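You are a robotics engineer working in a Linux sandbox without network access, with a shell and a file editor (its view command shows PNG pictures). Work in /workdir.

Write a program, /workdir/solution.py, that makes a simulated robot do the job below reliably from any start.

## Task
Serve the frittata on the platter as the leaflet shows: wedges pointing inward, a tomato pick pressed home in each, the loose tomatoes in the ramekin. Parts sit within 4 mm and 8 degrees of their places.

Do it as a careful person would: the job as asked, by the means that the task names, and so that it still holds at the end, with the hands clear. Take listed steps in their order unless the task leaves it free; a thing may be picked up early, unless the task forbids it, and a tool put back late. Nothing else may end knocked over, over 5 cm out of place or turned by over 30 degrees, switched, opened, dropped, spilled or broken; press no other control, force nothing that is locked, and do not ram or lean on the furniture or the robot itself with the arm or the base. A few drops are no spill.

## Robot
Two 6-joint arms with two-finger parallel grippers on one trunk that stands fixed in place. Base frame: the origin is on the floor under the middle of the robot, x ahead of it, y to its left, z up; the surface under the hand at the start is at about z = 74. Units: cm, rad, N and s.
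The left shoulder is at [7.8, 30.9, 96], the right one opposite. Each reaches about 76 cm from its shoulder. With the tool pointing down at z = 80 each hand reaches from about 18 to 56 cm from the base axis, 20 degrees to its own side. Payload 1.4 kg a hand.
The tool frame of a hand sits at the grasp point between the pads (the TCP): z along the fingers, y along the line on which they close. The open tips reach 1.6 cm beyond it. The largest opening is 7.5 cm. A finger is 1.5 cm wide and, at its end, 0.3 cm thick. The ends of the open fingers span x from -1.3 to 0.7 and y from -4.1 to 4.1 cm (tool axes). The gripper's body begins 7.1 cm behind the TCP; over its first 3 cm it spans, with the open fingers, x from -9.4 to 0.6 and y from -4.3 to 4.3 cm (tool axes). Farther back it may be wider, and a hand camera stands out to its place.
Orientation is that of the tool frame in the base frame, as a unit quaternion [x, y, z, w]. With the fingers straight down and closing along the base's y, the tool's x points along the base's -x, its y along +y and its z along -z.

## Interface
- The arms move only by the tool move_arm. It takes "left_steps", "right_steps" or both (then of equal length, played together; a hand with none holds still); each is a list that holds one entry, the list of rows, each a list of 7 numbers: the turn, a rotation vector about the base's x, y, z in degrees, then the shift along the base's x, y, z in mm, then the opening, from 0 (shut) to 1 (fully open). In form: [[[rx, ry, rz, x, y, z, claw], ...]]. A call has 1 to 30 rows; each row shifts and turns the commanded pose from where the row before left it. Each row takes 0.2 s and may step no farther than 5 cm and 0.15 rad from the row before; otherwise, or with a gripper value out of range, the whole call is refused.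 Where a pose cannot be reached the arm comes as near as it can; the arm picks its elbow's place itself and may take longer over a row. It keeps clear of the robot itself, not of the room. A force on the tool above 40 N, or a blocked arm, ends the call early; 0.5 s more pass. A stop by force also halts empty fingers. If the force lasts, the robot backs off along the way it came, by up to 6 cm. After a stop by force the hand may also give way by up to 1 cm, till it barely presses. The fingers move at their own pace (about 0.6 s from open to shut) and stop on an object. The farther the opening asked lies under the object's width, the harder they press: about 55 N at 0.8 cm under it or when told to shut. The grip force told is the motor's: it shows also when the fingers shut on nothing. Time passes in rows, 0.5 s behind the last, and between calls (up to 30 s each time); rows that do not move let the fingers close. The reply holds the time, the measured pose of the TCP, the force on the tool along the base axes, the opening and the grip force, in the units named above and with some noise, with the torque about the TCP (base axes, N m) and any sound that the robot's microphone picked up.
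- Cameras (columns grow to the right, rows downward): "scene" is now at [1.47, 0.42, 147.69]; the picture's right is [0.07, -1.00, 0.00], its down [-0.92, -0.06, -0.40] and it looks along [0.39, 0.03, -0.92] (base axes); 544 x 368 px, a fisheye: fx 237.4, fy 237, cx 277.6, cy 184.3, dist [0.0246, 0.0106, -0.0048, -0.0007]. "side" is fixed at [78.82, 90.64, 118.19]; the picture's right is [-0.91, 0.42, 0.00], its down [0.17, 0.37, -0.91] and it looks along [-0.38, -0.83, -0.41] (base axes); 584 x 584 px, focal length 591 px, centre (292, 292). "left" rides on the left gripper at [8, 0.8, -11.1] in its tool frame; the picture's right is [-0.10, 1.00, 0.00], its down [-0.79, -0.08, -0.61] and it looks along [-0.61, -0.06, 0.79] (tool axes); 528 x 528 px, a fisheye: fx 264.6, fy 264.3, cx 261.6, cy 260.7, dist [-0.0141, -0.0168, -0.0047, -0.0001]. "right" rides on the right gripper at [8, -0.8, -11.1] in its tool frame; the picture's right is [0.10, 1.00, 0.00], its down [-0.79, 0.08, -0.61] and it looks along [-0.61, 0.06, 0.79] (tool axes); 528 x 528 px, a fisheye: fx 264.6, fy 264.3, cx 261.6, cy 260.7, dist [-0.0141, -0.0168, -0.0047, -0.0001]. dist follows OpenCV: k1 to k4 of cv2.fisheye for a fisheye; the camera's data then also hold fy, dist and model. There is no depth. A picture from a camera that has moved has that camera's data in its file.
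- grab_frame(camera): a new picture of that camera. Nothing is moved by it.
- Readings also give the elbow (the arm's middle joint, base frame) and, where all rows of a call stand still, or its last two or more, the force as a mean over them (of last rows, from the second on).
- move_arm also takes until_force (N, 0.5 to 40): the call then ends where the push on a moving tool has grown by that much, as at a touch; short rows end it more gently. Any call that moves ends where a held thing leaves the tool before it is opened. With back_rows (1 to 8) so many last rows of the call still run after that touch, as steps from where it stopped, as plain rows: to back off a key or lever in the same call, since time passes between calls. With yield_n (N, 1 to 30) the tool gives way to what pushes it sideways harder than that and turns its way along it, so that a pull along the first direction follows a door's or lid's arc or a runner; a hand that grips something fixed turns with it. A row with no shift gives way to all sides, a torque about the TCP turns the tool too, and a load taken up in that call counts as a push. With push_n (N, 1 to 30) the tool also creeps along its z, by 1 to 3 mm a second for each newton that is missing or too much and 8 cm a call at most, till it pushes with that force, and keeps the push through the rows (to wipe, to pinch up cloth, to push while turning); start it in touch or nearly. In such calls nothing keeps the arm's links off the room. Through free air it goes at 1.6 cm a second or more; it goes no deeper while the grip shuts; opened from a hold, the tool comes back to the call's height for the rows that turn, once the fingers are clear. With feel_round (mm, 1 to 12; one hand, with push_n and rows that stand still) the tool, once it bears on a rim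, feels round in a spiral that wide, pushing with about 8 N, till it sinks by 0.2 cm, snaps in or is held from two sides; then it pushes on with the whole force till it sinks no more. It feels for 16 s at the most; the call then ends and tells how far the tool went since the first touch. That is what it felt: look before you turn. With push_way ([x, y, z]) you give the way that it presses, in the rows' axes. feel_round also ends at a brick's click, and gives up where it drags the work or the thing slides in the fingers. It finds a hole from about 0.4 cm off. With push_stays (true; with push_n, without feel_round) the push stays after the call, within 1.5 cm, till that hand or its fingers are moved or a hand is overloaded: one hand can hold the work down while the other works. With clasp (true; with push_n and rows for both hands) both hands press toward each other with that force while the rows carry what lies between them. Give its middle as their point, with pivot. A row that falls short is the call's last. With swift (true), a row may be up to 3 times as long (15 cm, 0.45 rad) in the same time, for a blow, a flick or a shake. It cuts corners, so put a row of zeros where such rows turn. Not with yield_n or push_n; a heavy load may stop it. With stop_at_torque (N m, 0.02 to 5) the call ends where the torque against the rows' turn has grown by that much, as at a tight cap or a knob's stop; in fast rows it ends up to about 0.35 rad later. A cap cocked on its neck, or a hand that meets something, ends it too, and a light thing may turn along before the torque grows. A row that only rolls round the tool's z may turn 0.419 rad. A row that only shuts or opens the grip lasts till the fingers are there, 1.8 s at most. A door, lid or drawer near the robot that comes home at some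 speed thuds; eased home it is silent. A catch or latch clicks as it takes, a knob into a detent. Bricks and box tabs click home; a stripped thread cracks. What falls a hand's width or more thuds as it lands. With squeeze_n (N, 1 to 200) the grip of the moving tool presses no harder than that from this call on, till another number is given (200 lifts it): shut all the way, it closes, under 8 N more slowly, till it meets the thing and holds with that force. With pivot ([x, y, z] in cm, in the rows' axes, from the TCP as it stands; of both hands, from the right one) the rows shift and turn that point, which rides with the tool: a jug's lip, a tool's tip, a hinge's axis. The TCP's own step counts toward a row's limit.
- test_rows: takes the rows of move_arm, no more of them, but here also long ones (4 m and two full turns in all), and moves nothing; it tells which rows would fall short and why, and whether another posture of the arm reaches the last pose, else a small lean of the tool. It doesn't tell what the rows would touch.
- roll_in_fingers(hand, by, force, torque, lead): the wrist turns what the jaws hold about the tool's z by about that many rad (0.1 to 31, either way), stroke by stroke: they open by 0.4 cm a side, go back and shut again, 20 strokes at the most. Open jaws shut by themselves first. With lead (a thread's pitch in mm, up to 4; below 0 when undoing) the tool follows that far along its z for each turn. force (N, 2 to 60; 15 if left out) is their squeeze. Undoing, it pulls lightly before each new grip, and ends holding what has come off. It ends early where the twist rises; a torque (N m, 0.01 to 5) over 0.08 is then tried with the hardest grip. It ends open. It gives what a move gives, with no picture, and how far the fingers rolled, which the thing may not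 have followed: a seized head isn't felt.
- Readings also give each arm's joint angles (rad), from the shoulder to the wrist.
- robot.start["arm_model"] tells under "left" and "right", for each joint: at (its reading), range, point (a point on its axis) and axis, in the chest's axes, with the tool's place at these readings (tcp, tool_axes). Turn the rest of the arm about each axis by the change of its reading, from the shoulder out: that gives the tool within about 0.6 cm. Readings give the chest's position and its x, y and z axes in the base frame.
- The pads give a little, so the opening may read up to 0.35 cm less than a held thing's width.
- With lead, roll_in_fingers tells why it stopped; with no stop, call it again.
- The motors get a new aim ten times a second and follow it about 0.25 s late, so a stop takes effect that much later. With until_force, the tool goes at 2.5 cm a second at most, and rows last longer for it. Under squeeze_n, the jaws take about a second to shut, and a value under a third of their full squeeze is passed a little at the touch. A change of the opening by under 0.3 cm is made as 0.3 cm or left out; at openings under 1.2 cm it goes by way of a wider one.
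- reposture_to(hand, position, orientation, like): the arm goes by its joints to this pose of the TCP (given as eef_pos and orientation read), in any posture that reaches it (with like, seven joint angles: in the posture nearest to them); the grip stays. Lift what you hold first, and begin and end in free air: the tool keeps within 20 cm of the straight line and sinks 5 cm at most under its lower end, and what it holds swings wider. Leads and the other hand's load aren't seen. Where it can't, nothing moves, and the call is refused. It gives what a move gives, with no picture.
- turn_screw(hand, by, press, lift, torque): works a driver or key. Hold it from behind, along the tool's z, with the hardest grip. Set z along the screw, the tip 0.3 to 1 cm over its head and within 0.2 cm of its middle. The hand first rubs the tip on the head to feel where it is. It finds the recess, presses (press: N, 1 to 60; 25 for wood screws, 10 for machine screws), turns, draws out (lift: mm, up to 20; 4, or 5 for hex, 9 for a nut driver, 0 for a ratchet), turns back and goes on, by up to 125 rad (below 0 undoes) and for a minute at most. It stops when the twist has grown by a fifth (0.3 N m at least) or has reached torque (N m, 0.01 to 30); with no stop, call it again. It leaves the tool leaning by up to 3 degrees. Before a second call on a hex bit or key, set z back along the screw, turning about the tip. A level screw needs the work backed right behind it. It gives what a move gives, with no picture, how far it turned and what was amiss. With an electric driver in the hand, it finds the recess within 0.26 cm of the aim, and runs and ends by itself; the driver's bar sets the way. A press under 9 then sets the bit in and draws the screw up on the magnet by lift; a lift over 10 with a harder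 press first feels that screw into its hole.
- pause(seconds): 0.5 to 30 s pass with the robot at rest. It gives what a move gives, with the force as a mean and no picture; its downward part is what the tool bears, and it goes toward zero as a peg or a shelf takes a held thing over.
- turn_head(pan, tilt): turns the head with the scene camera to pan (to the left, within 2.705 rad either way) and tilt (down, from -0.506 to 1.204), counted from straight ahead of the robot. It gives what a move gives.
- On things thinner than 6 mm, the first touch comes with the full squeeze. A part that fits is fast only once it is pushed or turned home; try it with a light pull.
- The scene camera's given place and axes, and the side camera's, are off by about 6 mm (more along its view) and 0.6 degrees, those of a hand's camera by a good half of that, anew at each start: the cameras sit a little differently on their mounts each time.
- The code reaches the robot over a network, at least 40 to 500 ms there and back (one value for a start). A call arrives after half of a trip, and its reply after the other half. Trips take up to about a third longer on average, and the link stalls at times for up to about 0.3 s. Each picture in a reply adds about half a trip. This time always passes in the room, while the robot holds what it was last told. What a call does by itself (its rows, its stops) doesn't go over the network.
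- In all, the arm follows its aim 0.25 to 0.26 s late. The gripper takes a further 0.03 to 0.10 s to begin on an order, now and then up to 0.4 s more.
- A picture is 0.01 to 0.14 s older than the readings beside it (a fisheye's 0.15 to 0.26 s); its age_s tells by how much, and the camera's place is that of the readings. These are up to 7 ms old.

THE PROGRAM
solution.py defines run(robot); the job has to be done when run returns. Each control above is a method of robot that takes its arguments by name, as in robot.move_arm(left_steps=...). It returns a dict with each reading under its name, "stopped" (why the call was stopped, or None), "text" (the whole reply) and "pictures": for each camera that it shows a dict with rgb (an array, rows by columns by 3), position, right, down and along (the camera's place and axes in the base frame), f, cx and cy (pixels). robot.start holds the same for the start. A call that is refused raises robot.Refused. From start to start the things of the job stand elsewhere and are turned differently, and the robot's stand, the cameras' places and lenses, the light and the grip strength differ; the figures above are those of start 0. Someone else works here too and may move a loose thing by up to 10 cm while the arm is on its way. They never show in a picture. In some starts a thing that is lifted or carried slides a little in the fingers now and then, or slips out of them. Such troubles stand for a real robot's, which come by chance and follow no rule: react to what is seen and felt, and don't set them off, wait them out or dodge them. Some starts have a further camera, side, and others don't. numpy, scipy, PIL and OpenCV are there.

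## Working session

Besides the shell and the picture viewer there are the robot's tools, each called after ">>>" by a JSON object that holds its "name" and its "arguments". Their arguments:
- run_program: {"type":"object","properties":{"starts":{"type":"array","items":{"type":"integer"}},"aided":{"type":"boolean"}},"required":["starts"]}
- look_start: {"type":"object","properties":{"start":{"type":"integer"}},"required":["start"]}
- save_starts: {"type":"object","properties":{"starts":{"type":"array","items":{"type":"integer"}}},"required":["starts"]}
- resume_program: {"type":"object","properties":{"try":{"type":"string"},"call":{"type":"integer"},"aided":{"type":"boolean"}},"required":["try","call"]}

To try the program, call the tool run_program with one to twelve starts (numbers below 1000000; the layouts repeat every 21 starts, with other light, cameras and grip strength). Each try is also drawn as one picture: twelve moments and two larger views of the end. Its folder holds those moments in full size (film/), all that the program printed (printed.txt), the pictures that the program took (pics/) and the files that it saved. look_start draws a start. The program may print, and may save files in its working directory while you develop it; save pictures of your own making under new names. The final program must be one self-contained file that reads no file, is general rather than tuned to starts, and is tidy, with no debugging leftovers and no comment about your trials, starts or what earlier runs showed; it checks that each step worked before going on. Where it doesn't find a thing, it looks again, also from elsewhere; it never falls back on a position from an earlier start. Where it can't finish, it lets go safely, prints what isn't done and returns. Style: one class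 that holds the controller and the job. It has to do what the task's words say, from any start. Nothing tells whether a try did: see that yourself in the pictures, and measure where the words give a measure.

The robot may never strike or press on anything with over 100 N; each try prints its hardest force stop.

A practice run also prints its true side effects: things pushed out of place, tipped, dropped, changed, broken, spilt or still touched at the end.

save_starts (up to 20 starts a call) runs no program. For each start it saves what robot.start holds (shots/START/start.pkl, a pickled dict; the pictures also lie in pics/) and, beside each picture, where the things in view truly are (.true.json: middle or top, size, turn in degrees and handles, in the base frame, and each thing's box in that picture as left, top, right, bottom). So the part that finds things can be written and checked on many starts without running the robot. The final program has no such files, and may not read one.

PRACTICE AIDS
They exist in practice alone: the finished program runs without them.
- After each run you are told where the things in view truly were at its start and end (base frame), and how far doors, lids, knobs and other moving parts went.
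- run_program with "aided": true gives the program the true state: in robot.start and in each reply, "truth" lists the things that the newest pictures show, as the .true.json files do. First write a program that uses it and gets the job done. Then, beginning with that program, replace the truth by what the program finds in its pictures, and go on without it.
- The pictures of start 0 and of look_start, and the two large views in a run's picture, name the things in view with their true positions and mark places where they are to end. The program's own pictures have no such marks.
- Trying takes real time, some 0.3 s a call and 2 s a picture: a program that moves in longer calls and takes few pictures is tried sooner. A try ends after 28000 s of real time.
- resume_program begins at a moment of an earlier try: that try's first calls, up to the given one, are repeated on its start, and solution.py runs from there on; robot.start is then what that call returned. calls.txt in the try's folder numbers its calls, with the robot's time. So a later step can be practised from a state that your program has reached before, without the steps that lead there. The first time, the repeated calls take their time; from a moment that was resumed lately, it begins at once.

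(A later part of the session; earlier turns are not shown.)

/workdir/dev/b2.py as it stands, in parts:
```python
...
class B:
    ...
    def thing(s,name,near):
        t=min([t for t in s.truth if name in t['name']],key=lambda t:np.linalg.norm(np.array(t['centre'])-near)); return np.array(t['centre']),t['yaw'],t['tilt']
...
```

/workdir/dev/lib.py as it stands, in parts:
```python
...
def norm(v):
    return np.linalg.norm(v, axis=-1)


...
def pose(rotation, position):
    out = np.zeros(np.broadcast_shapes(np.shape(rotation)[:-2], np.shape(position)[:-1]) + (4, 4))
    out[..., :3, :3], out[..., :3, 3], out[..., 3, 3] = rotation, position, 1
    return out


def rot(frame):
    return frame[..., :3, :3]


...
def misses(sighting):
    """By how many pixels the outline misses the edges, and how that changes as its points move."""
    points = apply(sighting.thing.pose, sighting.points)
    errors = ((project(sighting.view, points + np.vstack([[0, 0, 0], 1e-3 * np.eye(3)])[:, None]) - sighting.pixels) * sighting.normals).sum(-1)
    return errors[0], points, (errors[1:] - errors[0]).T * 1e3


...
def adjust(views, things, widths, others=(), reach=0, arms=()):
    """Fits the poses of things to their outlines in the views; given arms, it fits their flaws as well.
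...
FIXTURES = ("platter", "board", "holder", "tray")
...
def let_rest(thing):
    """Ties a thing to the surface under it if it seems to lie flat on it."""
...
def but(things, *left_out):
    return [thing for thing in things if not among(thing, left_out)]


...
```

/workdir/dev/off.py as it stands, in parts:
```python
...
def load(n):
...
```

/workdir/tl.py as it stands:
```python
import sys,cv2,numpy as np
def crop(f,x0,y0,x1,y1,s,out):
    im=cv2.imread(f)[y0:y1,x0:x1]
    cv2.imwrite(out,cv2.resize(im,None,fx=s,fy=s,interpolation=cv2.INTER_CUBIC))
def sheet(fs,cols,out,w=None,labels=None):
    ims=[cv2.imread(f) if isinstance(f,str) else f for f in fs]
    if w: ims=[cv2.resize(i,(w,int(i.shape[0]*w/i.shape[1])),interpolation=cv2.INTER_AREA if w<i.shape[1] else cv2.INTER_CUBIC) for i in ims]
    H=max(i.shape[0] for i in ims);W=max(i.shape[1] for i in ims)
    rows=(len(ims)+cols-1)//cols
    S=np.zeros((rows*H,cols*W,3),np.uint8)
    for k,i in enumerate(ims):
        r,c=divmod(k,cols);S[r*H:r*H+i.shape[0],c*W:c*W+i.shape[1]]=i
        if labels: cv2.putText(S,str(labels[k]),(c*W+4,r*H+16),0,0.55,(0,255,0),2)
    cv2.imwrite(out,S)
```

```bash
cd /workdir && cat src/g_handle.py src/h_job.py; cat dev/wrap_dev.py; cat mk.sh rs.sh sub.py
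```

```text
    # ------------------------------------------------------------ handling things

    def take_up(self, grasp):
        """Looks at the thing from above its grasp, goes down, grips it and lifts it."""
        arm, thing, planned = grasp.arm, grasp.thing, grasp.thing.pose
        arm.claw, thing.tries = grasp.gap / FULL_GAP, thing.tries + 1
        self.hover(arm, grasp.tool)
        self.observe(arm, [thing], [thing])
        tool = shifted(grasp.tool, pos(thing.pose) - pos(planned))
        if norm(twist_to(planned, thing.pose) * [5, 5, 5, 1, 1, 1]) > 1.2:
            raise RuntimeError("the %s has shifted" % thing.kind)
        self.descend(arm, tool)
        self.fingers([arm], 0, SQUEEZES[thing.kind])
        if not grasp.gap - 3.3 < arm.gap < grasp.gap - 0.25 or (grasp.gap > 2.4 and arm.gap < 0.15):
            raise RuntimeError("the grip on the %s failed" % thing.kind)
        arm.load, arm.held, arm.grip, thing.home = thing, inverse(tool) @ thing.pose, arm.gap, False
        self.scene.things = but(self.scene.things, thing)
        self.rise(arm)

    def choose_release(self, arm, places):
        arm.load.pose = true_pose(arm) @ arm.held
        release = plan_release(self.scene, arm, places())
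        if release is None:
            raise RuntimeError("the %s cannot be set down as it is held" % arm.load.kind)
        return release

    def set_down(self, arm, places, focus=()):
        """Sets what the hand holds on the best of the places, which a function lists, and looks where it came to lie."""
        thing = arm.load
        for _ in range(3):
            release = self.choose_release(arm, places)
            if norm(twist_to(true_pose(arm), shifted(release.frame @ inverse(arm.held), HOVER * UP)) * [6, 6, 6, 1, 1, 1]) < 2:
                break
            self.hover(arm, release.frame @ inverse(arm.held))
            self.observe(arm, focus)
        local = inverse(self.platter.pose) @ release.frame

        def goal(height):
            return shifted(self.platter.pose @ local @ inverse(arm.held), height * UP)

        self.line(arm, goal(1.5))
        if focus:
            self.observe(arm, focus)
        self.settle(arm, goal(0.5), 0.1, pos(arm.held))
        self.line(arm, goal(-0.05), touching=True)
        self.let_go(arm, release.gap)
        self.observe(arm, [*focus, thing], [thing], 12)

    def let_go(self, arm, gap):
        arm.load.pose = true_pose(arm) @ arm.held
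        self.scene.things.append(arm.load)
        arm.load = None
        self.fingers([arm], gap)
        self.rise(arm)

    def lay_aside(self, arm, user):
        arm.load.laid_aside, arm.load.tries = True, arm.load.tries - 1
        self.set_down(arm, lambda: spare_places(self.scene, arm, user, arm.load))

    def shove(self, arm, wedge, push):
        arm.claw = 0.0
        self.hover(arm, push.start)
        self.observe(arm, [wedge], [wedge])
        self.descend(arm, push.start)
        self.line(arm, push.end, 0.4, touching=True)
        self.line(arm, shifted(true_pose(arm), 0.8 * unit(pos(push.start) - pos(push.end)) + 0.5 * UP), touching=True)
        self.rise(arm)
        wedge.pose = push.after
        self.lose(wedge)

    def turn_platter(self, sectors):
        """Both hands pinch the rim and turn the platter by one sector, one way or the other."""
        angle = sectors * SECTOR + wrap(heading(self.origin[:3, 0]) - heading(self.platter.pose[:3, 0]), SECTOR)
        grips = plan_turn(self.scene, self.arms, self.platter, turning(self.platter, pos(self.origin), angle, np.linspace(0, 1, 5)))
        if grips is None:
            raise RuntimeError("the rim cannot be pinched")
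        for arm in self.arms:
            arm.claw = RIM_GAP / FULL_GAP
        for arm, grip in zip(self.arms, grips):
            self.hover(arm, self.platter.pose @ grip)
        for arm, grip in zip(self.arms, grips):
            self.hover(arm, self.platter.pose @ grip)
            self.observe(arm, [self.platter])
            self.descend(arm, self.platter.pose @ grip)
        self.fingers(self.arms, 0, 25)
        if not all(0.3 < arm.gap < 1.4 for arm in self.arms):
            raise RuntimeError("a hand missed the rim")
        grips = [inverse(self.platter.pose) @ true_pose(arm) for arm in self.arms]
        aim = goal = turning(self.platter, pos(self.origin), angle, np.ones(1))[0]
        try:
            for count in (22, 5, 5):
                frames = turning(self.platter, pos(aim), twist_to(self.platter.pose, aim)[2], eased(count))
                self.follow(self.arms, [joint_angles(arm, frames @ grip) for arm, grip in zip(self.arms, grips)], touching=True)
                self.follow_pinches(grips)
                lack = twist_to(self.platter.pose, goal)
                if norm(lack * [0, 0, 14, 1, 1, 0]) < 0.6:
                    break
                aim = nudged(aim, lack)
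        finally:
            self.follow_pinches(grips)
            self.relax(self.arms)
            self.fingers(self.arms, RIM_GAP)
            for arm in self.arms:
                self.rise(arm)
        self.observe(self.left, [self.platter], [self.platter])

    def follow_pinches(self, grips):
        """Moves the model of the platter to where the hands that pinch its rim have brought it."""
        were = np.array([apply(self.platter.pose @ grip, PAD) for grip in grips])
        are = np.array([apply(true_pose(arm), PAD) for arm in self.arms])
        motion = placed(about(2, heading(are[1] - are[0]) - heading(were[1] - were[0])), were.mean(0) * [1, 1, 0], are.mean(0) * [1, 1, 0])
        self.move_platter(motion @ self.platter.pose)

    def pivot(self, arm):
        """While one hand holds a pick lightly by its tomato, a fingertip of the other swings its stick downward."""
        helper = self.other(arm)
        tool, rotation = plan_pivot(self.scene, arm, helper)
        self.travel(arm, joint_angles(arm, tool))
        self.observe(arm)
        helper.claw, aim = 0.0, TIP_ANGLE + deg(15)
        for _ in range(3):
            tool, first = true_pose(arm), tip_angle(arm.held) + deg(35)
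            self.travel(helper, joint_angles(helper, peg_poses(tool, arm.held, rotation, np.array([first]), 9.0)[0]))
            self.settle(helper, peg_poses(tool, arm.held, rotation, np.array([first]), 2.5)[0], 0.25, tries=2)
            sweep = np.linspace(first, aim, int(3 + (first - aim) / 0.1))
            path = [peg_poses(tool, arm.held, rotation, sweep[:1], back) for back in (1.6, 0.8, 0.2)]
            self.follow([helper], [joint_angles(helper, np.concatenate(path + [peg_poses(tool, arm.held, rotation, sweep)]))], touching=True)
            path = [peg_poses(tool, arm.held, rotation, sweep[-1:] + deg(12), back) for back in (0, 1, 2.5, 4.5, 7, 9)]
            self.follow([helper], [joint_angles(helper, np.concatenate(path))], touching=True)
            arm.held = pose(about(1, TIP_ANGLE - tip_angle(arm.held)) @ rot(arm.held), pos(arm.held))
            self.observe(arm)
            if tip_angle(arm.held) < TIP_ANGLE + deg(10):
                break
            aim -= tip_angle(arm.held) - TIP_ANGLE
        self.fingers([arm], 0, 22)

    def press(self, arm, force):
        """Adds a downward push at the tip of the held pick; the joints give way as far as it loads them."""
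        give = jacobian(arm, arm.reading, apply(arm.held, PICK_TIP))[:3].T @ (-force * UP) / STIFFNESS
        return self.send([arm], [[arm.command + give * step for step in (0.25, 0.5, 0.75, 1)]], still=2)

    def pierce(self, arm, wedge):
        """Leads the held pick into the hole of a wedge and presses it home."""
        pick = arm.load
        self.hover(arm, shifted(self.choose_release(arm, lambda: pick_places(wedge, arm.held)).frame @ inverse(arm.held), 1.5 * UP))
        self.observe(arm, [wedge], [wedge])
        release = self.choose_release(arm, lambda: pick_places(wedge, arm.held))

        def goal(height):
            upright = turn_between(rot(true_pose(arm)) @ arm.held[:3, 2], UP) @ rot(true_pose(arm))
            return placed(upright, pos(arm.held), apply(wedge.pose, PICK_SEAT) + height * UP)

        self.line(arm, shifted(release.frame @ inverse(arm.held), 3.0 * UP))
        self.observe(arm, [wedge], [wedge])
        self.settle(arm, goal(2.5), 0.1, apply(arm.held, PICK_TIP))
        self.line(arm, goal(-0.1), 0.5, touching=True)
        if apply(true_pose(arm), pos(arm.held))[2] > apply(wedge.pose, PICK_SEAT)[2] + 1.2:
            raise RuntimeError("the pick missed the hole")
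        for _ in range(7):
            self.press(arm, 5)
            if "snap" in self.reply["text"] or self.reply["stopped"]:
                break
        snapped = "snap" in self.reply["text"]
        self.relax([arm])
        if not snapped:
            raise RuntimeError("the pick did not go home")
        self.let_go(arm, release.gap)
        pick.pose, pick.home = wedge.pose @ pose(np.eye(3), PICK_SEAT), True
        self.observe(arm, [wedge, self.platter])

    # ------------------------------------------------------------ the job

    def best_grasp(self, arm, things, places, limit):
        """A good grasp on one of the things, the nearest first; `places` tells for each where it is to go."""
        options = []
        for thing in things:
            grasp = plan_grasp(self.scene, arm, thing, places(thing))
            if grasp and grasp.cost < limit:
                grasp.cost += 1.5 * thing.tries
                options.append(grasp)
                if grasp.cost < 1.5:
                    break
        return min(options, key=lambda grasp: grasp.cost, default=None)

    def fetch(self, arm, kind, places):
        """Takes up a thing of this kind; where none can be taken as it lies, makes one handier and returns nothing."""
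        things = sorted(self.all(kind, home=False), key=lambda thing: norm(pos(thing.pose) - pos(self.platter.pose)))
        strays = [thing for thing in things if over_platter(self.platter, thing)]
        things = strays or things
        grasp = self.best_grasp(arm, [thing for thing in things if not on_its_side(thing)], lambda thing: places, 7)
        if grasp is None:
            return self.make_handy(arm, things)
        self.take_up(grasp)
        return grasp.thing

    def make_handy(self, user, things):
        """Moves one of the things to a free place near the arm that is to use it, or else gives one a push."""
        for thing in things:
            if on_its_side(thing) and thing.laid_aside:
                return self.topple(user, thing)
        for arm in (user, self.other(user)):
            grasp = self.best_grasp(arm, things, lambda thing: spare_places(self.scene, arm, user, thing), 20)
            if grasp:
                self.take_up(grasp)
                return self.lay_aside(arm, user)
        for thing in things:
            if on_its_side(thing):
                return self.topple(user, thing)
            push = plan_shove(self.scene, user, thing) if thing.kind == "wedge" else None
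            if push:
                return self.shove(user, thing, push)
        raise RuntimeError("no %s can be reached" % things[0].kind)

    def topple(self, arm, wedge):
        """Finds the face of a wedge that has the hole, and pushes the wedge over so that this face is up."""
        faces, views = [wedge.pose, wedge.pose @ pose(about(0, np.pi), np.zeros(3))], []
        for face in faces:
            self.travel(arm, viewpoint(self.scene, arm, apply(face, HOLE), (), unit(face[:3, 2] + 0.6 * UP), (4, 7)))
            views.append(self.look(arm))
        self.refit(views, [wedge], [wedge])
        faces = [make_thing("wedge", wedge.pose @ pose(about(0, angle), np.zeros(3))) for angle in FLIPS]
        wedge.pose = max(faces, key=lambda face: hole_depth(views, face, but(self.scene.things, wedge))).pose
        push = plan_shove(self.scene, arm, wedge)
        if push is None:
            raise RuntimeError("a wedge cannot be pushed off its side")
        self.shove(arm, wedge, push)

    def clear_platter(self, spared=None):
        """Takes one thing away that lies on or against the platter out of turn; tells whether there was any."""
        for thing in self.all(*ORDER, home=False):
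            if thing.kind != spared and over_platter(self.platter, thing) and thing.tries < 4:
                thing.tries += 1
                self.make_handy(self.left if thing.kind == "wedge" else self.right, [thing])
                return True
        return False

    def advance(self, sectors):
        if not self.clear_platter():
            self.turn_platter(sectors)

    def serve_ramekin(self):
        if self.fetch(self.right, "ramekin", ramekin_places(self.platter)):
            self.set_down(self.right, lambda: ramekin_places(self.platter), [self.platter])

    def serve_tomato(self):
        ramekin = self.all("ramekin", home=True)[0]
        if self.fetch(self.right, "tomato", None):
            self.set_down(self.right, lambda: tomato_places(self.right, self.platter, ramekin, self.all("tomato")), [ramekin])

    def serve_wedge(self):
        def places():
            frames = slots(self.platter)
            return Record(frames=frames[[np.argmax(frames[:, :3, 0] @ polar(WEDGE_BEARING))]], costs=np.zeros(1))

        if any(norm(pos(wedge.pose) - pos(places().frames[0])) < 2 for wedge in self.all("wedge", home=True)):
            self.advance(1)
        elif self.fetch(self.left, "wedge", places()):
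            self.set_down(self.left, places, [self.platter])

    def bare_wedges(self):
        return [wedge for wedge in self.all("wedge", home=True)
                if all(norm(pos(pick.pose) - pos(wedge.pose)) > 4 for pick in self.all("pick", home=True))]

    def serve_pick(self):
        arm = self.right
        wedges = [wedge for wedge in self.bare_wedges() if wedge.pose[:3, 0] @ polar(PICK_BEARING) > 0.25]
        if not wedges:
            self.advance(1)
        elif self.fetch(arm, "pick", None):
            wedge = max(wedges, key=lambda wedge: norm(pos(wedge.pose) - arm.base))
            self.pivot(arm)
            self.pierce(arm, wedge)

    def turns_left(self):
        """By how many sectors the platter has to be turned to stand as it did at the start."""
        return round(wrap(heading(self.origin[:3, 0]) - heading(self.platter.pose[:3, 0])) / SECTOR)

    def next_step(self):
        """The name of the first thing that is still to be done and has not failed too often, and the method for it."""
        for kind in ORDER:
            for thing in self.all(kind, home=False):
                thing.home = in_place(self.scene.things, self.platter, thing, 0.2 + 0.04 * thing.tries)
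        ready = {"ramekin": True, "tomato": self.all("ramekin", home=True), "wedge": True, "pick": self.bare_wedges()}
        for kind in ORDER:
            if self.all(kind, home=False) and ready[kind] and self.failures[kind] < PATIENCE:
                return kind, lambda: self.clear_platter(kind) or getattr(self, "serve_" + kind)()
        if self.turns_left() and self.failures["platter"] < PATIENCE:
            return "platter", lambda: self.advance(np.sign(self.turns_left()))
        return None, None

    def recover(self):
        """Frees the hands after a step went wrong, and looks for whatever got lost."""
        for arm in self.arms:
            if arm.load and arm.gap < arm.grip - 0.6:
                arm.load.pose = true_pose(arm) @ arm.held
                self.lost.append(arm.load)
                arm.load = None
            if not arm.load and arm.claw == 0 and arm.gap > 0.1:
                self.fingers([arm], arm.gap + 1.4)
            if clearance(self.scene, arm, true_angles(arm)[None], arm.gap, load_points(arm))[0] < 1.5:
                self.rise(arm)
        for arm in self.arms:
            if arm.load:
                self.lay_aside(arm, arm)
        while self.lost:
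            thing = self.lost.pop()
            if missing(self.scene.things, thing.kind):
                self.seek(thing)

    def step(self):
        """Does the next step; tells whether there was one."""
        name = "recovery"
        try:
            if self.failures[name] < PATIENCE and (self.troubled or self.lost):
                self.recover()
            self.troubled = False
            name, action = self.next_step()
            if name:
                action()
        except RuntimeError as trouble:
            print("trying again:", trouble)
            self.failures[name] += 1
            self.troubled = True
        return name is not None

    def begin(self):
        self.survey()
        self.origin = self.platter.pose


import pickle, copy, os, json, time, glob, traceback, sys
np.set_printoptions(precision=2, suppress=True, linewidth=220)
DBG = None
def dbg(*a):
    print(*a, file=DBG, flush=True)
class Counting:
    def __init__(s, robot, n): s.r, s.n, s.start, s.Refused, s.truth, s.clock = robot, n, robot.start, robot.Refused, [], 0
    def __getattr__(s, name):
        f = getattr(s.r, name)
        def call(**k):
            r = f(**k); s.n += 1; s.clock = r.get("clock", s.clock)
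            if r.get("truth"): s.truth = r["truth"]
            for ln in r["text"].split("\n"):
                if name != "grab_frame" and not ln.startswith(('clock', 'left_', 'right_', 'chest', 'head pan', 'left joints allow', 'right joints allow', 'stops so far')): dbg('   TEXT', s.n, ln[:200])
            return r
        return call
def yawd(T): return round(float(np.degrees(heading(T[:3, 0]))), 1)
class Dev(FrittataServer):
    def say(s, *a): dbg('[%d %.0fs]' % (s.robot.n, s.robot.clock), *a)
    def truth_of(s, t):
        m = [u for u in s.robot.truth if u['name'].split()[-1] == t.kind]
        if not m: return ''
        u = min(m, key=lambda u: norm(np.array(u['centre']) - pos(t.pose)))
        return 'true %s %s/%s' % (u['centre'], u['yaw'], u['tilt'])
    def overlay(s, view, tag):
        k = 1.5; im = cv2.resize((255 * (view.rgb[..., ::-1] / 255.) ** .75).astype(np.uint8), None, fx=k, fy=k, interpolation=cv2.INTER_CUBIC)
        for t in s.scene.things + [a.load for a in s.arms if a.load]:
            for part in SHAPES[t.kind]:
                P, _ = outline(part, apply(inverse(t.pose), pos(view.eye)))
                for p in project(view, apply(t.pose, P))[::2]: cv2.circle(im, tuple(np.int32((p.clip(-999, 2000) * k - .5) * 16)), 12, (255, 255, 0), -1, cv2.LINE_AA, 4)
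        os.makedirs('ov', exist_ok=True); cv2.imwrite('ov/%04d_%s.jpg' % (s.robot.n, tag), im)
    def observe(s, arm, focus=(), loose=(), *a):
        before = [t.pose for t in focus]; held = arm.held; s.seen = None
        state = copy.deepcopy(dict(arms=s.arms, things=s.scene.things, focus=focus, loose=loose, platter=s.platter))
        try: return super().observe(arm, focus, loose, *a)
        finally:
            v = s.seen; s.overlay(v, arm.name[0])
            os.makedirs('obs', exist_ok=True); pickle.dump((state, arm.name, s.pic, s.robot.truth), open('obs/%04d.pkl' % s.robot.n, 'wb'))
            s.say('  obs', arm.name[0], 'slack', v.slack * 1e3, *['| %s %s %s d%s m%.2f/%d %s' % (t.kind, pos(t.pose), yawd(t.pose), twist_to(b, t.pose) * [57, 57, 57, 1, 1, 1], t.match, t.due, s.truth_of(t)) for t, b in zip(focus, before)],
                  *(['| HELD %s d%s m%.2f/%d b%.0f %s' % (pos(arm.held), twist_to(held, arm.held) * [57, 57, 57, 1, 1, 1], arm.load.match, arm.load.due, np.degrees(tip_angle(arm.held)), s.truth_of(arm.load))] if arm.load else []))
    def look(s, arm):
        s.pic = s.robot.grab_frame(camera=arm.name)["pictures"][arm.name]; s.seen = make_view(s.pic, arm, s.other(arm)); return s.seen
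    def follow(s, arms, paths, touching=False, **k):
        pre = [dict(hand=a.name, n=s.robot.n, q0=a.reading, c0=a.command, w0=a.way, t0=true_angles(a), goal=np.array(p)[-1], rows=len(p), touching=touching) for a, p in zip(arms, paths)]
        try: super().follow(arms, paths, touching, **k)
        finally:
            with open('follow.pkl', 'ab') as f:
                for a, d in zip(arms, pre): pickle.dump(dict(d, q1=a.reading, c1=a.command, w1=a.way, t1=true_angles(a), F=s.reply[a.name + '_ft_force'], loads=joint_loads(a, a.reading)), f)
    def settle(s, arm, goal, *a, **k):
        n = s.robot.n; lack = super().settle(arm, goal, *a, **k); s.say('  settle', arm.name[0], s.robot.n - n, lack); return lack
    def fingers(s, arms, gap, squeeze=20):
        super().fingers(arms, gap, squeeze); s.say('  fingers %.1f' % gap, [(a.gap, s.reply[a.name + '_gripper_force']) for a in arms])
    def press(s, arm, force):
        r = super().press(arm, force); s.say('  press', s.reply[arm.name + '_ft_force'], apply(true_pose(arm), pos(arm.held))); return r
    def take_up(s, g):
        R = rot(g.tool) @ DOWNWARD; bank = np.arcsin(R[2, 1]); yaw = heading(R[:, 1]) - np.pi / 2; m = (about(2, yaw) @ about(0, bank)).T @ R
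        s.say('TAKE', g.arm.name, g.thing.kind, pos(g.thing.pose), 'gap %.1f cost %.1f' % (g.gap, g.cost), 'ybt', np.degrees([wrap(yaw), bank, np.arctan2(m[2, 0], m[0, 0])]).round(), 'at', apply(inverse(g.thing.pose) @ g.tool, PAD)); super().take_up(g)
    def choose_release(s, arm, places):
        r = super().choose_release(arm, places); s.say('  release', pos(r.frame), yawd(r.frame), 'gap %.1f cost %.1f' % (r.gap, r.cost)); return r
    def follow_pinches(s, grips):
        super().follow_pinches(grips); s.say('  pinches', pos(s.platter.pose), yawd(s.platter.pose), [(a.gap, s.reply[a.name + '_ft_force']) for a in s.arms])
    def save(s):
        for a in s.arms: a.seen = None
        d = {k: v for k, v in vars(s).items() if k not in ('robot', 'seen', 'pic', 'reply')}; d['scene'] = Record(things=s.scene.things, field=None); d['reply'] = {k: v for k, v in s.reply.items() if k != 'pictures'}
        if getattr(s, 'field_id', None) != id(s.scene.field):
            s.field_id = id(s.scene.field); s.field_file = d['field_file'] = os.path.abspath('field%d.npy' % s.robot.n); np.save(s.field_file, s.scene.field.astype(np.float16))
        os.makedirs('ck', exist_ok=True); pickle.dump((s.robot.n, d), open('ck/%04d.pkl' % s.robot.n, 'wb'))
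for name in ('pivot', 'pierce', 'turn_platter', 'shove', 'topple', 'seek', 'survey', 'recover', 'lay_aside', 'set_down', 'park'):
    def make(name):
        def f(s, *a, **k):
            s.say(name.upper()); return getattr(FrittataServer, name)(s, *a, **k)
        return f
    setattr(Dev, name, make(name))
def run(robot):
    global DBG
    DBG = open('dbg.txt', 'w'); cfg = json.load(open('/workdir/dev/cfg.json')); t0 = time.time()
    if robot.start['clock'] > 0.5:
        n, d = pickle.load(open(cfg['resume'], 'rb')); s = Dev.__new__(Dev); vars(s).update(d); s.robot = Counting(robot, n)
        s.scene.field = np.load(s.field_file).astype(np.float32); s.field_id = id(s.scene.field)
    else:
        s = Dev(Counting(robot, 0)); s.begin(); s.say('found', {k: len(s.all(k)) for k in COUNTS}, pos(s.platter.pose), yawd(s.platter.pose))
    import builtins; old = builtins.print
    def both(*a, **k):
        if 'file' not in k: s.say('PRINT', *a)
        old(*a, **k)
    globals()['print'] = both
    try:
        if cfg.get('script'): exec(open(cfg["script"]).read(), dict(globals(), s=s))
        else:
            for i in range(cfg.get('steps', 200)):
                s.save(); s.say('STEP', i, {k: len(s.all(k, home=True)) for k in ORDER}, 'real %.0f' % (time.time() - t0))
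                if not s.step(): break
                if sum(s.failures.values()) > cfg.get('fails', 99): break
        s.save()
    except Exception:
        dbg(traceback.format_exc()); old(traceback.format_exc()[-700:])
    old('calls', s.robot.n, {k: len(s.all(k, home=True)) for k in ORDER}, 'real %.0f' % (time.time() - t0))
#!/bin/bash
# mk.sh [wrapper]: builds lib.py (no run) and solution.py
cd /workdir; cat src/[a-y]_*.py > dev/lib.py
if [ -n "$1" ]; then cat dev/lib.py dev/wrap_$1.py > solution.py; else cat dev/lib.py src/z_run.py > solution.py; fi
python -c "import ast;ast.parse(open('solution.py').read())"; wc -l solution.py
#!/bin/bash
# rs.sh RUN CALL [steps] [fails] [script]
cd /workdir; f=$(ls -d runs/$1*/ck/$(printf %04d $2).pkl); echo "{\"resume\":\"/workdir/$f\",\"steps\":${3:-200},\"fails\":${4:-2},\"script\":\"$5\"}" > dev/cfg.json; cat dev/cfg.json; ./mk.sh dev
def sub(p,*pairs):
    p='/workdir/'+p; s=open(p).read()
    for a,b in zip(pairs[::2],pairs[1::2]):
        assert a in s,(p,a); s=s.replace(a,b)
    open(p,'w').write(s)
```

```bash
cd /workdir && ls; ls runs | tail -20; ls start0/pics; ls dev shots | head -120; cat dev/g4.py; cat ov.py; cat dev/o1.py dev/o2.py
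```

```text
dev
mk.sh
ov.py
pics
rs.sh
runs
sh.py
shots
solution.py
src
start0
sub.py
tl.py
v
013_start10
013_start2
013_start3
013_start5
013_start6
013_start7
013_start8
013_start9
014_start11
014_start12
014_start13
014_start14
014_start15
014_start16
014_start17
014_start18
014_start19
015_start0
016_start0
017_start0
000_left.json
000_left.png
000_right.json
000_right.png
000_scene.json
000_scene.png
000_side.json
000_side.png
dev:
M0.pkl
__pycache__
a1.py
b1.py
b2.py
base0.py
cal_005_start0.pkl
cal_005_start2.pkl
cfg.json
f1.py
f2.py
f3.py
fl0.pkl
fl1.pkl
fl10.pkl
fl2.pkl
fl3.pkl
fl4.pkl
fl5.pkl
fl6.pkl
fl7.pkl
fl8.pkl
fl9.pkl
fls.py
fo.py
g1.py
g2.py
g3.py
g4.py
geo.py
h0.npy
h1.npy
h10.npy
h11.npy
h12.npy
h13.npy
h14.npy
h15.npy
h16.npy
h17.npy
h18.npy
h19.npy
h2.npy
h3.npy
h4.npy
h5.npy
h6.npy
h7.npy
h8.npy
h9.npy
kin.py
leaf1.npy
leaf2.npy
lib.py
o1.py
o2.py
occ28.npy
occ9.npy
off.py
p1.py
p10.py
p11.py
p12.py
p2.py
p3.py
p4.py
p5.py
p6.py
p7.py
p8.py
p9.py
s1.py
sv.py
t1.py
t2.py
t3.py
t4.py
t5.py
t6.py
t7.py
t8.py
t9.py
truecam.py
vis0.py
vis1.py
w0.pkl
w1.pkl
w10.pkl
w11.pkl
w12.pkl
w13.pkl
w14.pkl
w15.pkl
w16.pkl
w17.pkl
w18.pkl
w19.pkl
w2.pkl
w3.pkl
w4.pkl
w5.pkl
w6.pkl
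w7.pkl
w8.pkl
w9.pkl
wrap_dev.py
wrap_survey.py

shots:
0
1
10
11
12
13
14
15
16
17
from off import *
from g1 import ybt
def world(n):
    arms,views,things,T=pickle.load(open(f'/workdir/dev/w{n}.pkl','rb')); H=np.load(f'/workdir/dev/h{n}.npy')[-len(MAP):]; H[:10]=H[10]
    for t in things: t.home=False
    for a in arms: a.slack=np.zeros(6); a.load=None
    pl=things[0]; pl.pose=pose(np.eye(3),pos(pl.pose))
    return arms,Record(field=distance_field(H),things=things)
if __name__=='__main__':
  for n in map(int,sys.argv[1:]):
    arms,scene=world(n); L,R=arms; pl=scene.things[0]; t0=time.time(); out=[]
    for t in scene.things:
        if t.kind in FIXTURES: continue
        arm=L if t.kind=='wedge' else R
        places={'wedge':Record(frames=slots(pl)[2:3],costs=[0]),'ramekin':ramekin_places(pl)}.get(t.kind)
        p=None if on_its_side(t) else plan_grasp(scene,arm,t,places); s='%s%.1f'%(t.kind[0],p.cost) if p else t.kind[0]+'-'
        if not p or p.cost>5:
            p=plan_grasp(scene,arm,t,spare_places(scene,arm,arm,t)); s+='/S%.1f'%p.cost if p else '/S-'
            if not p and t.kind=='wedge':
                p=plan_shove(scene,arm,t); s+='/P%.1f'%p.cost if p else '/P-'
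            if not p or p.cost>8: s+='(%.0f,%.0f)'%tuple(pos(t.pose)[:2])
        out.append(s)
    t1=time.time()
    g=plan_turn(scene,arms,pl,turning(pl,pos(pl.pose),SECTOR,np.linspace(0,1,5)))
    print(n,'%.0fs'%(t1-t0),' '.join(out),'| turn %.0fs'%(time.time()-t1),g and [(round(np.degrees(heading(pos(x)))%360),ybt(rot(x),a,apply(pl.pose,pos(x)))) for a,x in zip(arms,g)],flush=True)
import sys,glob,cv2
from tl import sheet
run=sorted(glob.glob('runs/%s*'%sys.argv[1]))[-1]; o=dict(x.split('=') for x in sys.argv[2:] if '=' in x); ns=[int(x) for x in sys.argv[2:] if '=' not in x]
fs=[f for n in ns for f in glob.glob(run+'/ov/%04d_*'%n)]; x0,y0,x1,y1=eval(o.get('c','(100,40,700,640)'))
sheet([cv2.imread(f)[y0:y1,x0:x1] for f in fs],int(o.get('n',3)),'v/a.png',w=int(o.get('w',500)),labels=[f.split('/')[-1][:-4] for f in fs])
from off import *
def obs(run,n):
    state,name,pic,truth=pickle.load(open(glob.glob(f'/workdir/runs/{run}*/obs/{n:04d}.pkl')[-1],'rb'))
    arms=state['arms']; i=HANDS.index(name); return state,arms[i],make_view(pic,arms[i],arms[1-i]),truth
if __name__=='__main__':
    vs=[]
    for n in (58,60,68,91,101,109,131,140,159,161,167):
        st,arm,v,_=obs('015',n); pl=[t for t in st['things'] if t.kind=='platter']; pl[0].pose=pose(np.eye(3),[56.5,.55,74]); tie(pl[0],1e-4,1e-4,1e-3,1e-3); adjust([v],pl,(3,1.5,1),arms=[arm]); vs.append(v)
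    ims=[]
    for z in (0.2,0.4,0.6,0.8,1.0,1.2):
        P=np.stack(np.meshgrid(np.arange(57,42,-.03),np.arange(8,-7,-.03),[TABLE+z],indexing='ij'),-1)[:,:,0]; S=0;W=1e-9
        for v in vs:
            px,seen=in_sight(v,P); c=sample(v.rgb,px); seen&=c[...,0]>c[...,2]; S=S+seen[...,None]*c; W=W+seen[...,None]
        ims.append(np.clip((S/W)[...,::-1]*2.2-170,0,255).astype(np.uint8))
    sheet(ims,3,'/workdir/v/a.png',w=500,labels=[.2,.4,.6,.8,1,1.2])
from o1 import *
ims=[]
for n in (184,204,206,221,223,240,264,194,196,213,232,274):
    st,arm,v,tr=obs('016',n); things=st['things']
    if arm.load:
        w=arm.load; w.pose=v.tool@arm.held; oth=[]
    else:
        w=[t for t in st['focus'] if t.kind=='wedge'][0]; oth=but(things,w)
        adjust([v],[let_rest(w)],(5,2.5),oth,20); adjust([v],[hold_still(t,t is w) for t in things],(3,1.2),arms=[arm])
    p0=w.pose; tie(w,.3,.3,3,3); S=adjust([v],[w],(3,1.5,1,1),oth,10); d=pos(w.pose)-pos(p0); s=unit(pos(p0)-pos(v.eye))
    print(n,'held' if arm.load else 'rest','dist %.1f'%norm(pos(p0)-pos(v.eye)),'along %.2f'%(d@s),'d',d,'tilt',np.degrees(w.pose[2,:2]),'m %.2f'%w.match,'rms %.2f'%np.median(abs(misses(S[0][2])[0])))
    if n in(184,204,264,196,213,274):
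        im=draw(v,[w],S,k=4,mask=False); c=(project(v,pos(w.pose))*4).astype(int); ims.append(im[max(c[1]-330,0):c[1]+330,c[0]-330:c[0]+330])
sheet(ims,3,'/workdir/v/a.png',w=560)
```

View /workdir/start0/pics/000_side.png

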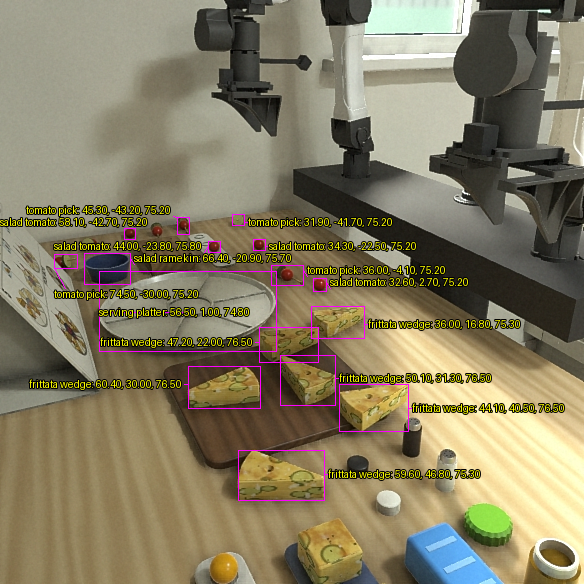

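View /workdir/start0/pics/000_scene.png

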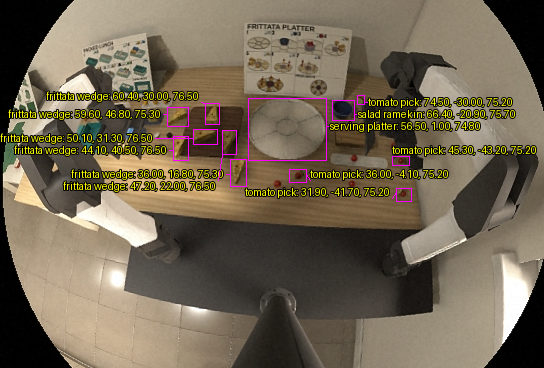

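```bash
cd /workdir && python -c "
import numpy as np,cv2
a=np.load('dev/leaf1.npy');b=np.load('dev/leaf2.npy');print(a.shape,b.shape,a.dtype,a.max())
"; ls v pics | head -60; cat dev/off.py; cat sh.py; cat tl.py
```

```text
(800, 800, 3) (800, 800, 3) uint8 204
pics:

v:
a.png
b.png
c.png
top0.png
top1.png
top10.png
top11.png
top12.png
top13.png
top14.png
top15.png
top16.png
top17.png
top18.png
top19.png
top2.png
top3.png
top4.png
top5.png
top6.png
top7.png
top8.png
top9.png
import sys,glob,pickle,json,time,copy; sys.path.insert(0,'/workdir'); sys.path.insert(0,'/workdir/dev')
from lib import *
from tl import sheet
np.set_printoptions(precision=2,suppress=True,linewidth=200)
def load(n):
    f=sorted(glob.glob(f'/workdir/runs/01[2-5]_start{n}/log.pkl'))[-1]; D=pickle.load(open(f,'rb'))
    arms=[read_arm(D['start'],h) for h in HANDS]; views=[]; truth=[]
    for d in D['log']:
        for a,st in zip(arms,d['arms']): vars(a).update({k:st[k] for k in('seat','reading','way','gap')})
        i=HANDS.index(d['hand']); views.append(make_view(d['pic'],arms[i],arms[1-i])); truth+=d.get('truth') or []
    for f in glob.glob(f'/workdir/shots/{n}/pics/*.true.json'): truth+=json.load(open(f))['things']
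    T=[]
    for t in truth:
        if not any(norm(np.array(t['centre'])-u['centre'])<1 and t['name']==u['name'] for u in T): T.append(t)
    return D,arms,views,T
def gam(rgb): return (255*(np.clip(rgb[...,::-1],0,255)/255.)**.75).astype(np.uint8)
def ortho(views,z=0,res=.15,med=True,box=(16,90,-64,70)):
    P=np.stack(np.meshgrid(np.arange(box[1],box[0],-res),np.arange(box[3],box[2],-res),[TABLE+z],indexing='ij'),-1)[:,:,0]; S=0;W=1e-9
    for v in views:
        px,seen=in_sight(v,P); d=P-pos(v.eye); w=(seen*(-d[...,2]/norm(d)**3*1e3)**2)[...,None]; S=S+w*sample(v.rgb,px); W=W+w
    return gam(S/W)
def draw(v,things=(),sight=(),k=2,mask=True):
    im=cv2.resize(gam(v.rgb),None,fx=k,fy=k,interpolation=cv2.INTER_CUBIC)
    if mask:
        m=cv2.resize((v.depth<1e3).astype(np.uint8),im.shape[1::-1],interpolation=0); im[cv2.morphologyEx(m,cv2.MORPH_GRADIENT,np.ones((2,2)))>0]=(255,0,255)
    for part,T in parts_of(things):
        P,_=outline(part,apply(inverse(T),pos(v.eye))); cv2.polylines(im,[np.int32((project(v,apply(T,P)).clip(-2000,2000)*k-.5)*16)],True,(255,255,0),1,cv2.LINE_AA,4)
    for *_,s in sight:
        if s.view is v:
            for g,st,e in zip(s.pixels,s.strength,misses(s)[0]): cv2.circle(im,tuple(np.int32((g*k-.5)*16)),20,(0,255,0) if st>.08 and abs(e)<1.2 else (0,0,255),-1,cv2.LINE_AA,4)
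    return im

def topview(views,things,z=1.9,res=.12,box=(16,86,-60,56)):
    im=ortho(views,z,res,box=box)
    for t in things:
        for part in SHAPES[t.kind]:
            P=apply(t.pose,part.points); uv=np.c_[(box[3]-P[:,1]),(box[1]-P[:,0])]/res; cv2.polylines(im,[cv2.convexHull(np.int32(uv*16))],True,(255,255,0) if t.pose[2,2]>.98 or t.kind!='wedge' else (0,0,255),1,cv2.LINE_AA,4)
        cv2.putText(im,'%.2f'%t.match,(int((box[3]-t.pose[1,3])/res)+8,int((box[1]-t.pose[0,3])/res)-8),0,.4,(255,0,0),1,cv2.LINE_AA)
    return im
import sys,glob,cv2,numpy as np
from tl import sheet
run=sorted(glob.glob('runs/%s*'%sys.argv[1]))[-1]; fs=[f for f in sorted(glob.glob(run+'/pics/*.png')) if '/000_' not in f]
a=sys.argv[2:]; o=dict(x.split('=') for x in a)
if 'cam' in o: fs=[f for f in fs if o['cam'] in f.split('/')[-1]]
if 'i' in o: fs=[fs[i] for i in eval('list(%s)'%o['i']) if i<len(fs)]
ims=[]
for f in fs:
    im=cv2.imread(f)
    if 'side' in f and 'sc' in o: x0,y0,x1,y1=eval(o['sc']); im=im[y0:y1,x0:x1]
    elif 'c' in o and 'side' not in f and 'scene' not in f: x0,y0,x1,y1=eval(o['c']); im=im[y0:y1,x0:x1]
    ims.append((255*(im/255.)**float(o.get('g',.75))).astype(np.uint8))
sheet(ims,int(o.get('n',4)),'v/a.png',w=int(o.get('w',400)),labels=[f.split('/')[-1][:-4] for f in fs]); print(len(fs))
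import sys,cv2,numpy as np
def crop(f,x0,y0,x1,y1,s,out):
    im=cv2.imread(f)[y0:y1,x0:x1]
    cv2.imwrite(out,cv2.resize(im,None,fx=s,fy=s,interpolation=cv2.INTER_CUBIC))
def sheet(fs,cols,out,w=None,labels=None):
    ims=[cv2.imread(f) if isinstance(f,str) else f for f in fs]
    if w: ims=[cv2.resize(i,(w,int(i.shape[0]*w/i.shape[1])),interpolation=cv2.INTER_AREA if w<i.shape[1] else cv2.INTER_CUBIC) for i in ims]
    H=max(i.shape[0] for i in ims);W=max(i.shape[1] for i in ims)
    rows=(len(ims)+cols-1)//cols
    S=np.zeros((rows*H,cols*W,3),np.uint8)
    for k,i in enumerate(ims):
        r,c=divmod(k,cols);S[r*H:r*H+i.shape[0],c*W:c*W+i.shape[1]]=i
        if labels: cv2.putText(S,str(labels[k]),(c*W+4,r*H+16),0,0.55,(0,255,0),2)
    cv2.imwrite(out,S)
```

```bash
cd /workdir && python -c "
import numpy as np,cv2
a=np.load('dev/leaf1.npy');b=np.load('dev/leaf2.npy')
cv2.imwrite('v/a.png',np.hstack([a,b]))
"
```

```text
(no output)
```

View /workdir/v/a.png

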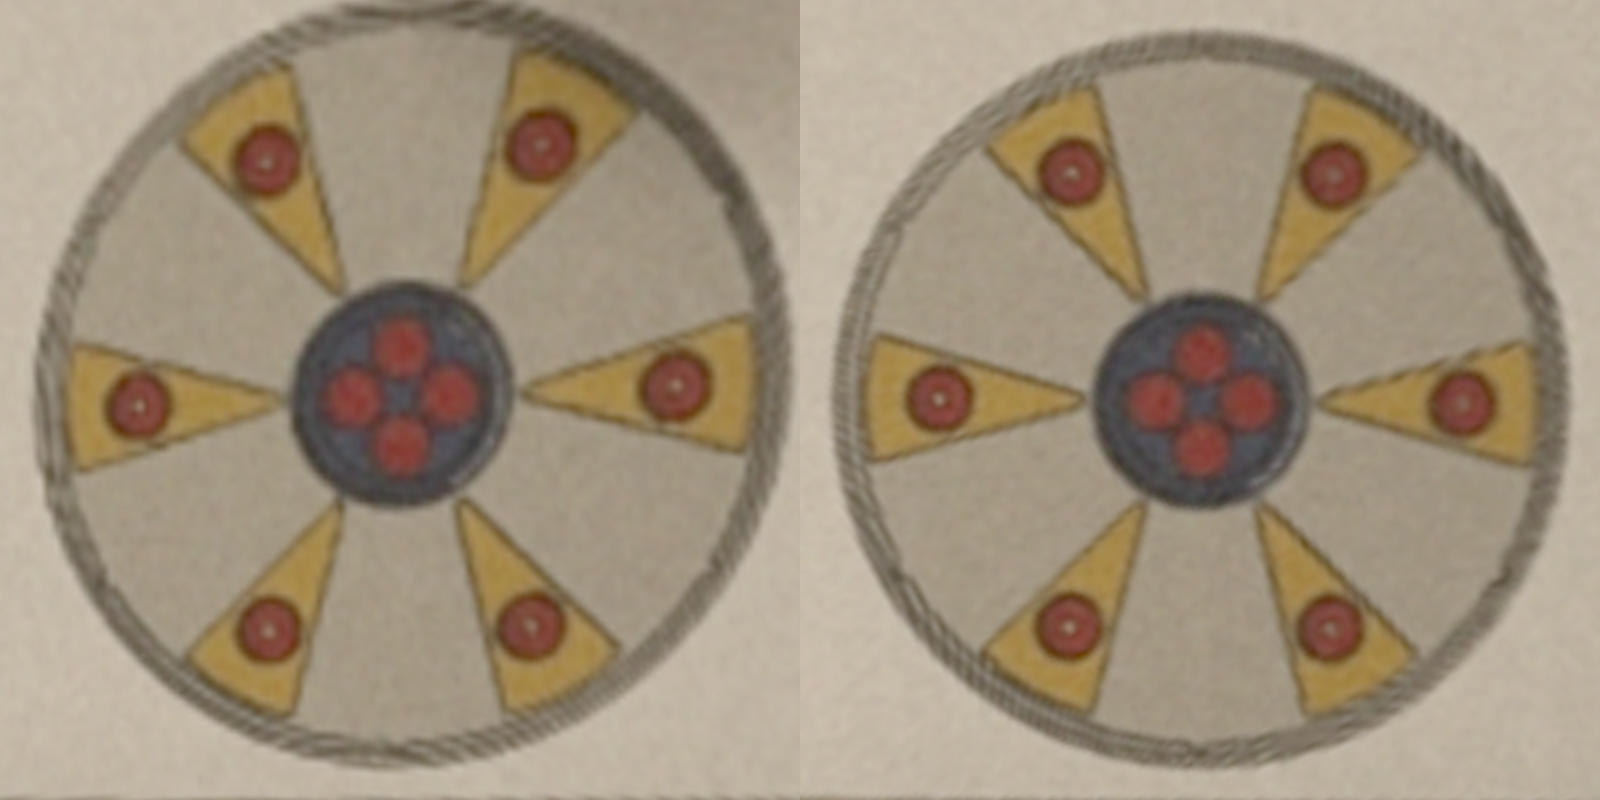

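```bash
cd /workdir/dev && cat > m1.py <<'E'
from g4 import *
rows={}
for n in range(0,20,2):
    arms,views,things,T=pickle.load(open(f'/workdir/dev/w{n}.pkl','rb'))
    rough=[t for t in things if t.kind in FIXTURES[1:]]
    S=adjust(views,[let_rest(t) for t in but(things,*rough)],(1.2,1),rough,arms=arms)
    for i,j,s in S:
        if s.thing.kind=='wedge' and s.thing.pose[2,2]<.99: continue
        e,P,sl=misses(s); ok=(abs(e)<1.5)&(s.strength>.1)
        rows.setdefault(s.thing.kind,[]).append(np.c_[e,norm(sl),s.points,sl@rot(s.thing.pose),np.full(len(e),n)][ok])
rows={k:np.vstack(v) for k,v in rows.items()}; pickle.dump(rows,open('m1.pkl','wb'))
for k,R in rows.items():
    A=np.c_[np.ones(len(R)),R[:,1]]; c=np.linalg.lstsq(A,R[:,0],rcond=None)[0]; print(k,len(R),'px bias %.3f cm bias %.3f'%tuple(c),'mean',R[:,0].mean().round(3),'scale',np.percentile(R[:,1],[10,50,90]))
E
time python m1.py
```

```text
Traceback (most recent call last):
  File "/workdir/dev/m1.py", line 6, in <module>
    S=adjust(views,[let_rest(t) for t in but(things,*rough)],(1.2,1),rough,arms=arms)
  File "/workdir/dev/lib.py", line 577, in adjust
    sightings = [(i, j, trace(view, thing, width, parts_of([t for t in [*things, *others] if t is not thing]), reach))
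                        ~~~~~^^^^^^^^^^^^^^^^^^^^^^^^^^^^^^^^^^^^^^^^^^^^^^^^^^^^^^^^^^^^^^^^^^^^^^^^^^^^^^^^^^^^^^^^
  File "/workdir/dev/lib.py", line 548, in trace
    offsets, strength = np.hstack([find_edges(view, tint, at + shift, out, width) for _, at, out, tint in pieces])
                                   ~~~~~~~~~~^^^^^^^^^^^^^^^^^^^^^^^^^^^^^^^^^^^^
  File "/workdir/dev/lib.py", line 512, in find_edges
    shades, rgb = shade(view, tint, lines).mean(0), sample(view.rgb, lines).mean(0)
                  ~~~~~^^^^^^^^^^^^^^^^^^^
  File "/workdir/dev/lib.py", line 504, in shade
    return np.clip((sample(view.colour, pixels) - view.arm.table) @ TINTS[tint], 2 * low - high, 2 * high - low)
                           ^^^^^^^^^^^
AttributeError: 'types.SimpleNamespace' object has no attribute 'colour'

real	0m0.848s
user	0m0.667s
sys	0m0.134s
```

```bash
cd /workdir/dev && cat p4.py p5.py; ls -la w0.pkl; python -c "
import pickle
a,v,t,T=pickle.load(open('w0.pkl','rb')); print(vars(v[0]).keys())"
```

```text
from off import *
def perceive(n):
    D,arms,views,T=load(n); t=time.time()
    for a in arms: a.table=table_colour([v for v in views if v.arm is a])
    pl=make_thing('platter',candidates(views,'platter')[0][0]); adjust(views,[pl],(6,4,2.5,1.5),reach=30,arms=arms)
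    things=[pl]+find_things(views,[pl])
    for rep in range(2):
        S=adjust(views,[t for t in things if t.kind not in FIXTURES[1:]],(2,1.2,1) if rep==0 else (1,),[t for t in things if t.kind in FIXTURES[1:]],arms=arms)
        for th in things: let_rest(th)
    adjust(views,[t for t in things if t.kind in FIXTURES[1:]],(3,2,1.2),[t for t in things if t.kind not in FIXTURES[1:]],reach=6)
    if len(things)<21: k=len(things); things+=find_things(views,things); print('   again',k)
    return D,arms,views,T,things,S,time.time()-t
def report(n,arms,T,things,dt):
    pr=[];miss=[]
    for t in T:
        k=t['name'].split()[-1]; c=np.array(t['centre'])-UP*{'platter':.8,'ramekin':1.7}.get(k,0); m=[th for th in things if th.kind==k and norm(pos(th.pose)-c)<2.5]
        if m: pr.append((t,c,min(m,key=lambda th:norm(pos(th.pose)-c))))
        else: miss.append((k,t['centre']))
    A=np.array([pos(th.pose) for *_,th in pr]); B=np.array([c for _,c,_ in pr]); a,b=A-A.mean(0),B-B.mean(0); ang=np.arctan2((a[:,0]*b[:,1]-a[:,1]*b[:,0]).sum(),(a[:,:2]*b[:,:2]).sum()); e=a@about(2,ang).T-b; e[:,2]=A[:,2]-B[:,2]
    yw=[np.degrees(wrap(heading(th.pose[:3,0])+ang-deg(t['yaw']))) for t,_,th in pr if th.kind=='wedge']
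    print(n,'%.0fs'%dt,len(things),'truth',len(T),'off',(A-B).mean(0),'ang %.1f scale %.3f'%(np.degrees(ang),np.sqrt((a**2).sum()/(b**2).sum())),'max',np.abs(e).max(0),'yaw %.1f'%np.abs(yw).max(),'minmatch',{k[:3]:round(float(min([t.match for t in things if t.kind==k],default=0)),2) for k in COUNTS},miss or '')
if __name__=='__main__':
  for n in map(int,sys.argv[1:]):
    D,arms,views,T,things,S,dt=perceive(n); report(n,arms,T,things,dt)
    cv2.imwrite(f'/workdir/v/top{n}.png',topview(views,things))
    for v in views: del v.colour
    pickle.dump((arms,views,things,T),open(f'/workdir/dev/w{n}.pkl','wb'))
from off import *
def reload(n):
    arms,views,things,T=pickle.load(open(f'/workdir/dev/w{n}.pkl','rb'))
    for v in views:
        red, green, blue = cv2.split(np.log(cv2.GaussianBlur(v.rgb.astype(np.float32), (0, 0), 0.7) + 4)); v.colour=cv2.merge([(red + green) / 2 - blue, red - green, (red + green + blue) / 3])
    return arms,views,things,T
def stat(tag,arms,views,S):
    e=np.concatenate([misses(s)[0][s.strength>.1] for *_,s in S]); sl=np.array([v.slack for v in views])
    print(tag,'med %.3f'%np.median(abs(e)),'slack',np.sqrt((sl**2).mean(0))*1e3,'chi',((sl/JOINT_SLACK)**2).sum().round(0),[(((a.flaws-FLAW_MEAN)/FLAW_SPREAD)**2).sum().round(0) for a in arms])
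    for a in arms: print('    ',np.round(a.flaws*np.r_[[1e3]*21,[10]*6],1).tolist())
if __name__=='__main__':
  for n in (4,10,2):
    arms,views,things,T=reload(n); use=[t for t in things if t.kind in('platter','tomato','pick','ramekin') or t.kind=='wedge' and t.match>.75]; oth=[t for t in things if not any(t is u for u in use)]
    for r in range(2): S=adjust(views,use,(1,1),oth,arms=arms)
    print(n,pos(things[0].pose)); stat('free',arms,views,S)
    for t in T:
        k=t['name'].split()[-1]; c=np.array(t['centre'])-UP*{'platter':.8,'ramekin':1.7}.get(k,0); m=[th for th in use if th.kind==k and norm(pos(th.pose)-c)<3.6]
        if m: th=min(m,key=lambda th:norm(pos(th.pose)-c)); th.anchor=pose(rot(th.pose),c); th.hold[3:,3:]=np.eye(3)/.002**2
    from lib import *
    S=adjust(views,use,(1.5,1,1,1),oth,arms=arms); stat('true',arms,views,S)
-rw-r--r-- 1 agent agent 24585837 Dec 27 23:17 w0.pkl
dict_keys(['arm', 'rgb', 'focal', 'centre', 'dist', 'reading', 'way', 'slack', 'loads', 'tool', 'eye', 'depth'])
```

```bash
cd /workdir/dev && sed -i "s/from g4 import \*/from p5 import */; s/arms,views,things,T=pickle.load.*/arms,views,things,T=reload(n)/" m1.py && time python m1.py
```

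```text
platter 17895 px bias 0.103 cm bias -0.019 mean -0.031 scale [ 4.27  6.84 10.45]
ramekin 9352 px bias 0.574 cm bias -0.087 mean 0.132 scale [2.98 4.58 8.52]
wedge 43074 px bias 0.134 cm bias -0.001 mean 0.128 scale [ 3.63  6.38 10.16]
pick 29387 px bias 0.091 cm bias -0.007 mean 0.047 scale [ 3.27  6.86 10.15]
tomato 12860 px bias 0.109 cm bias -0.016 mean 0.007 scale [3.08 6.75 9.94]
real	0m34.862s
user	0m33.571s
sys	0m0.467s
```

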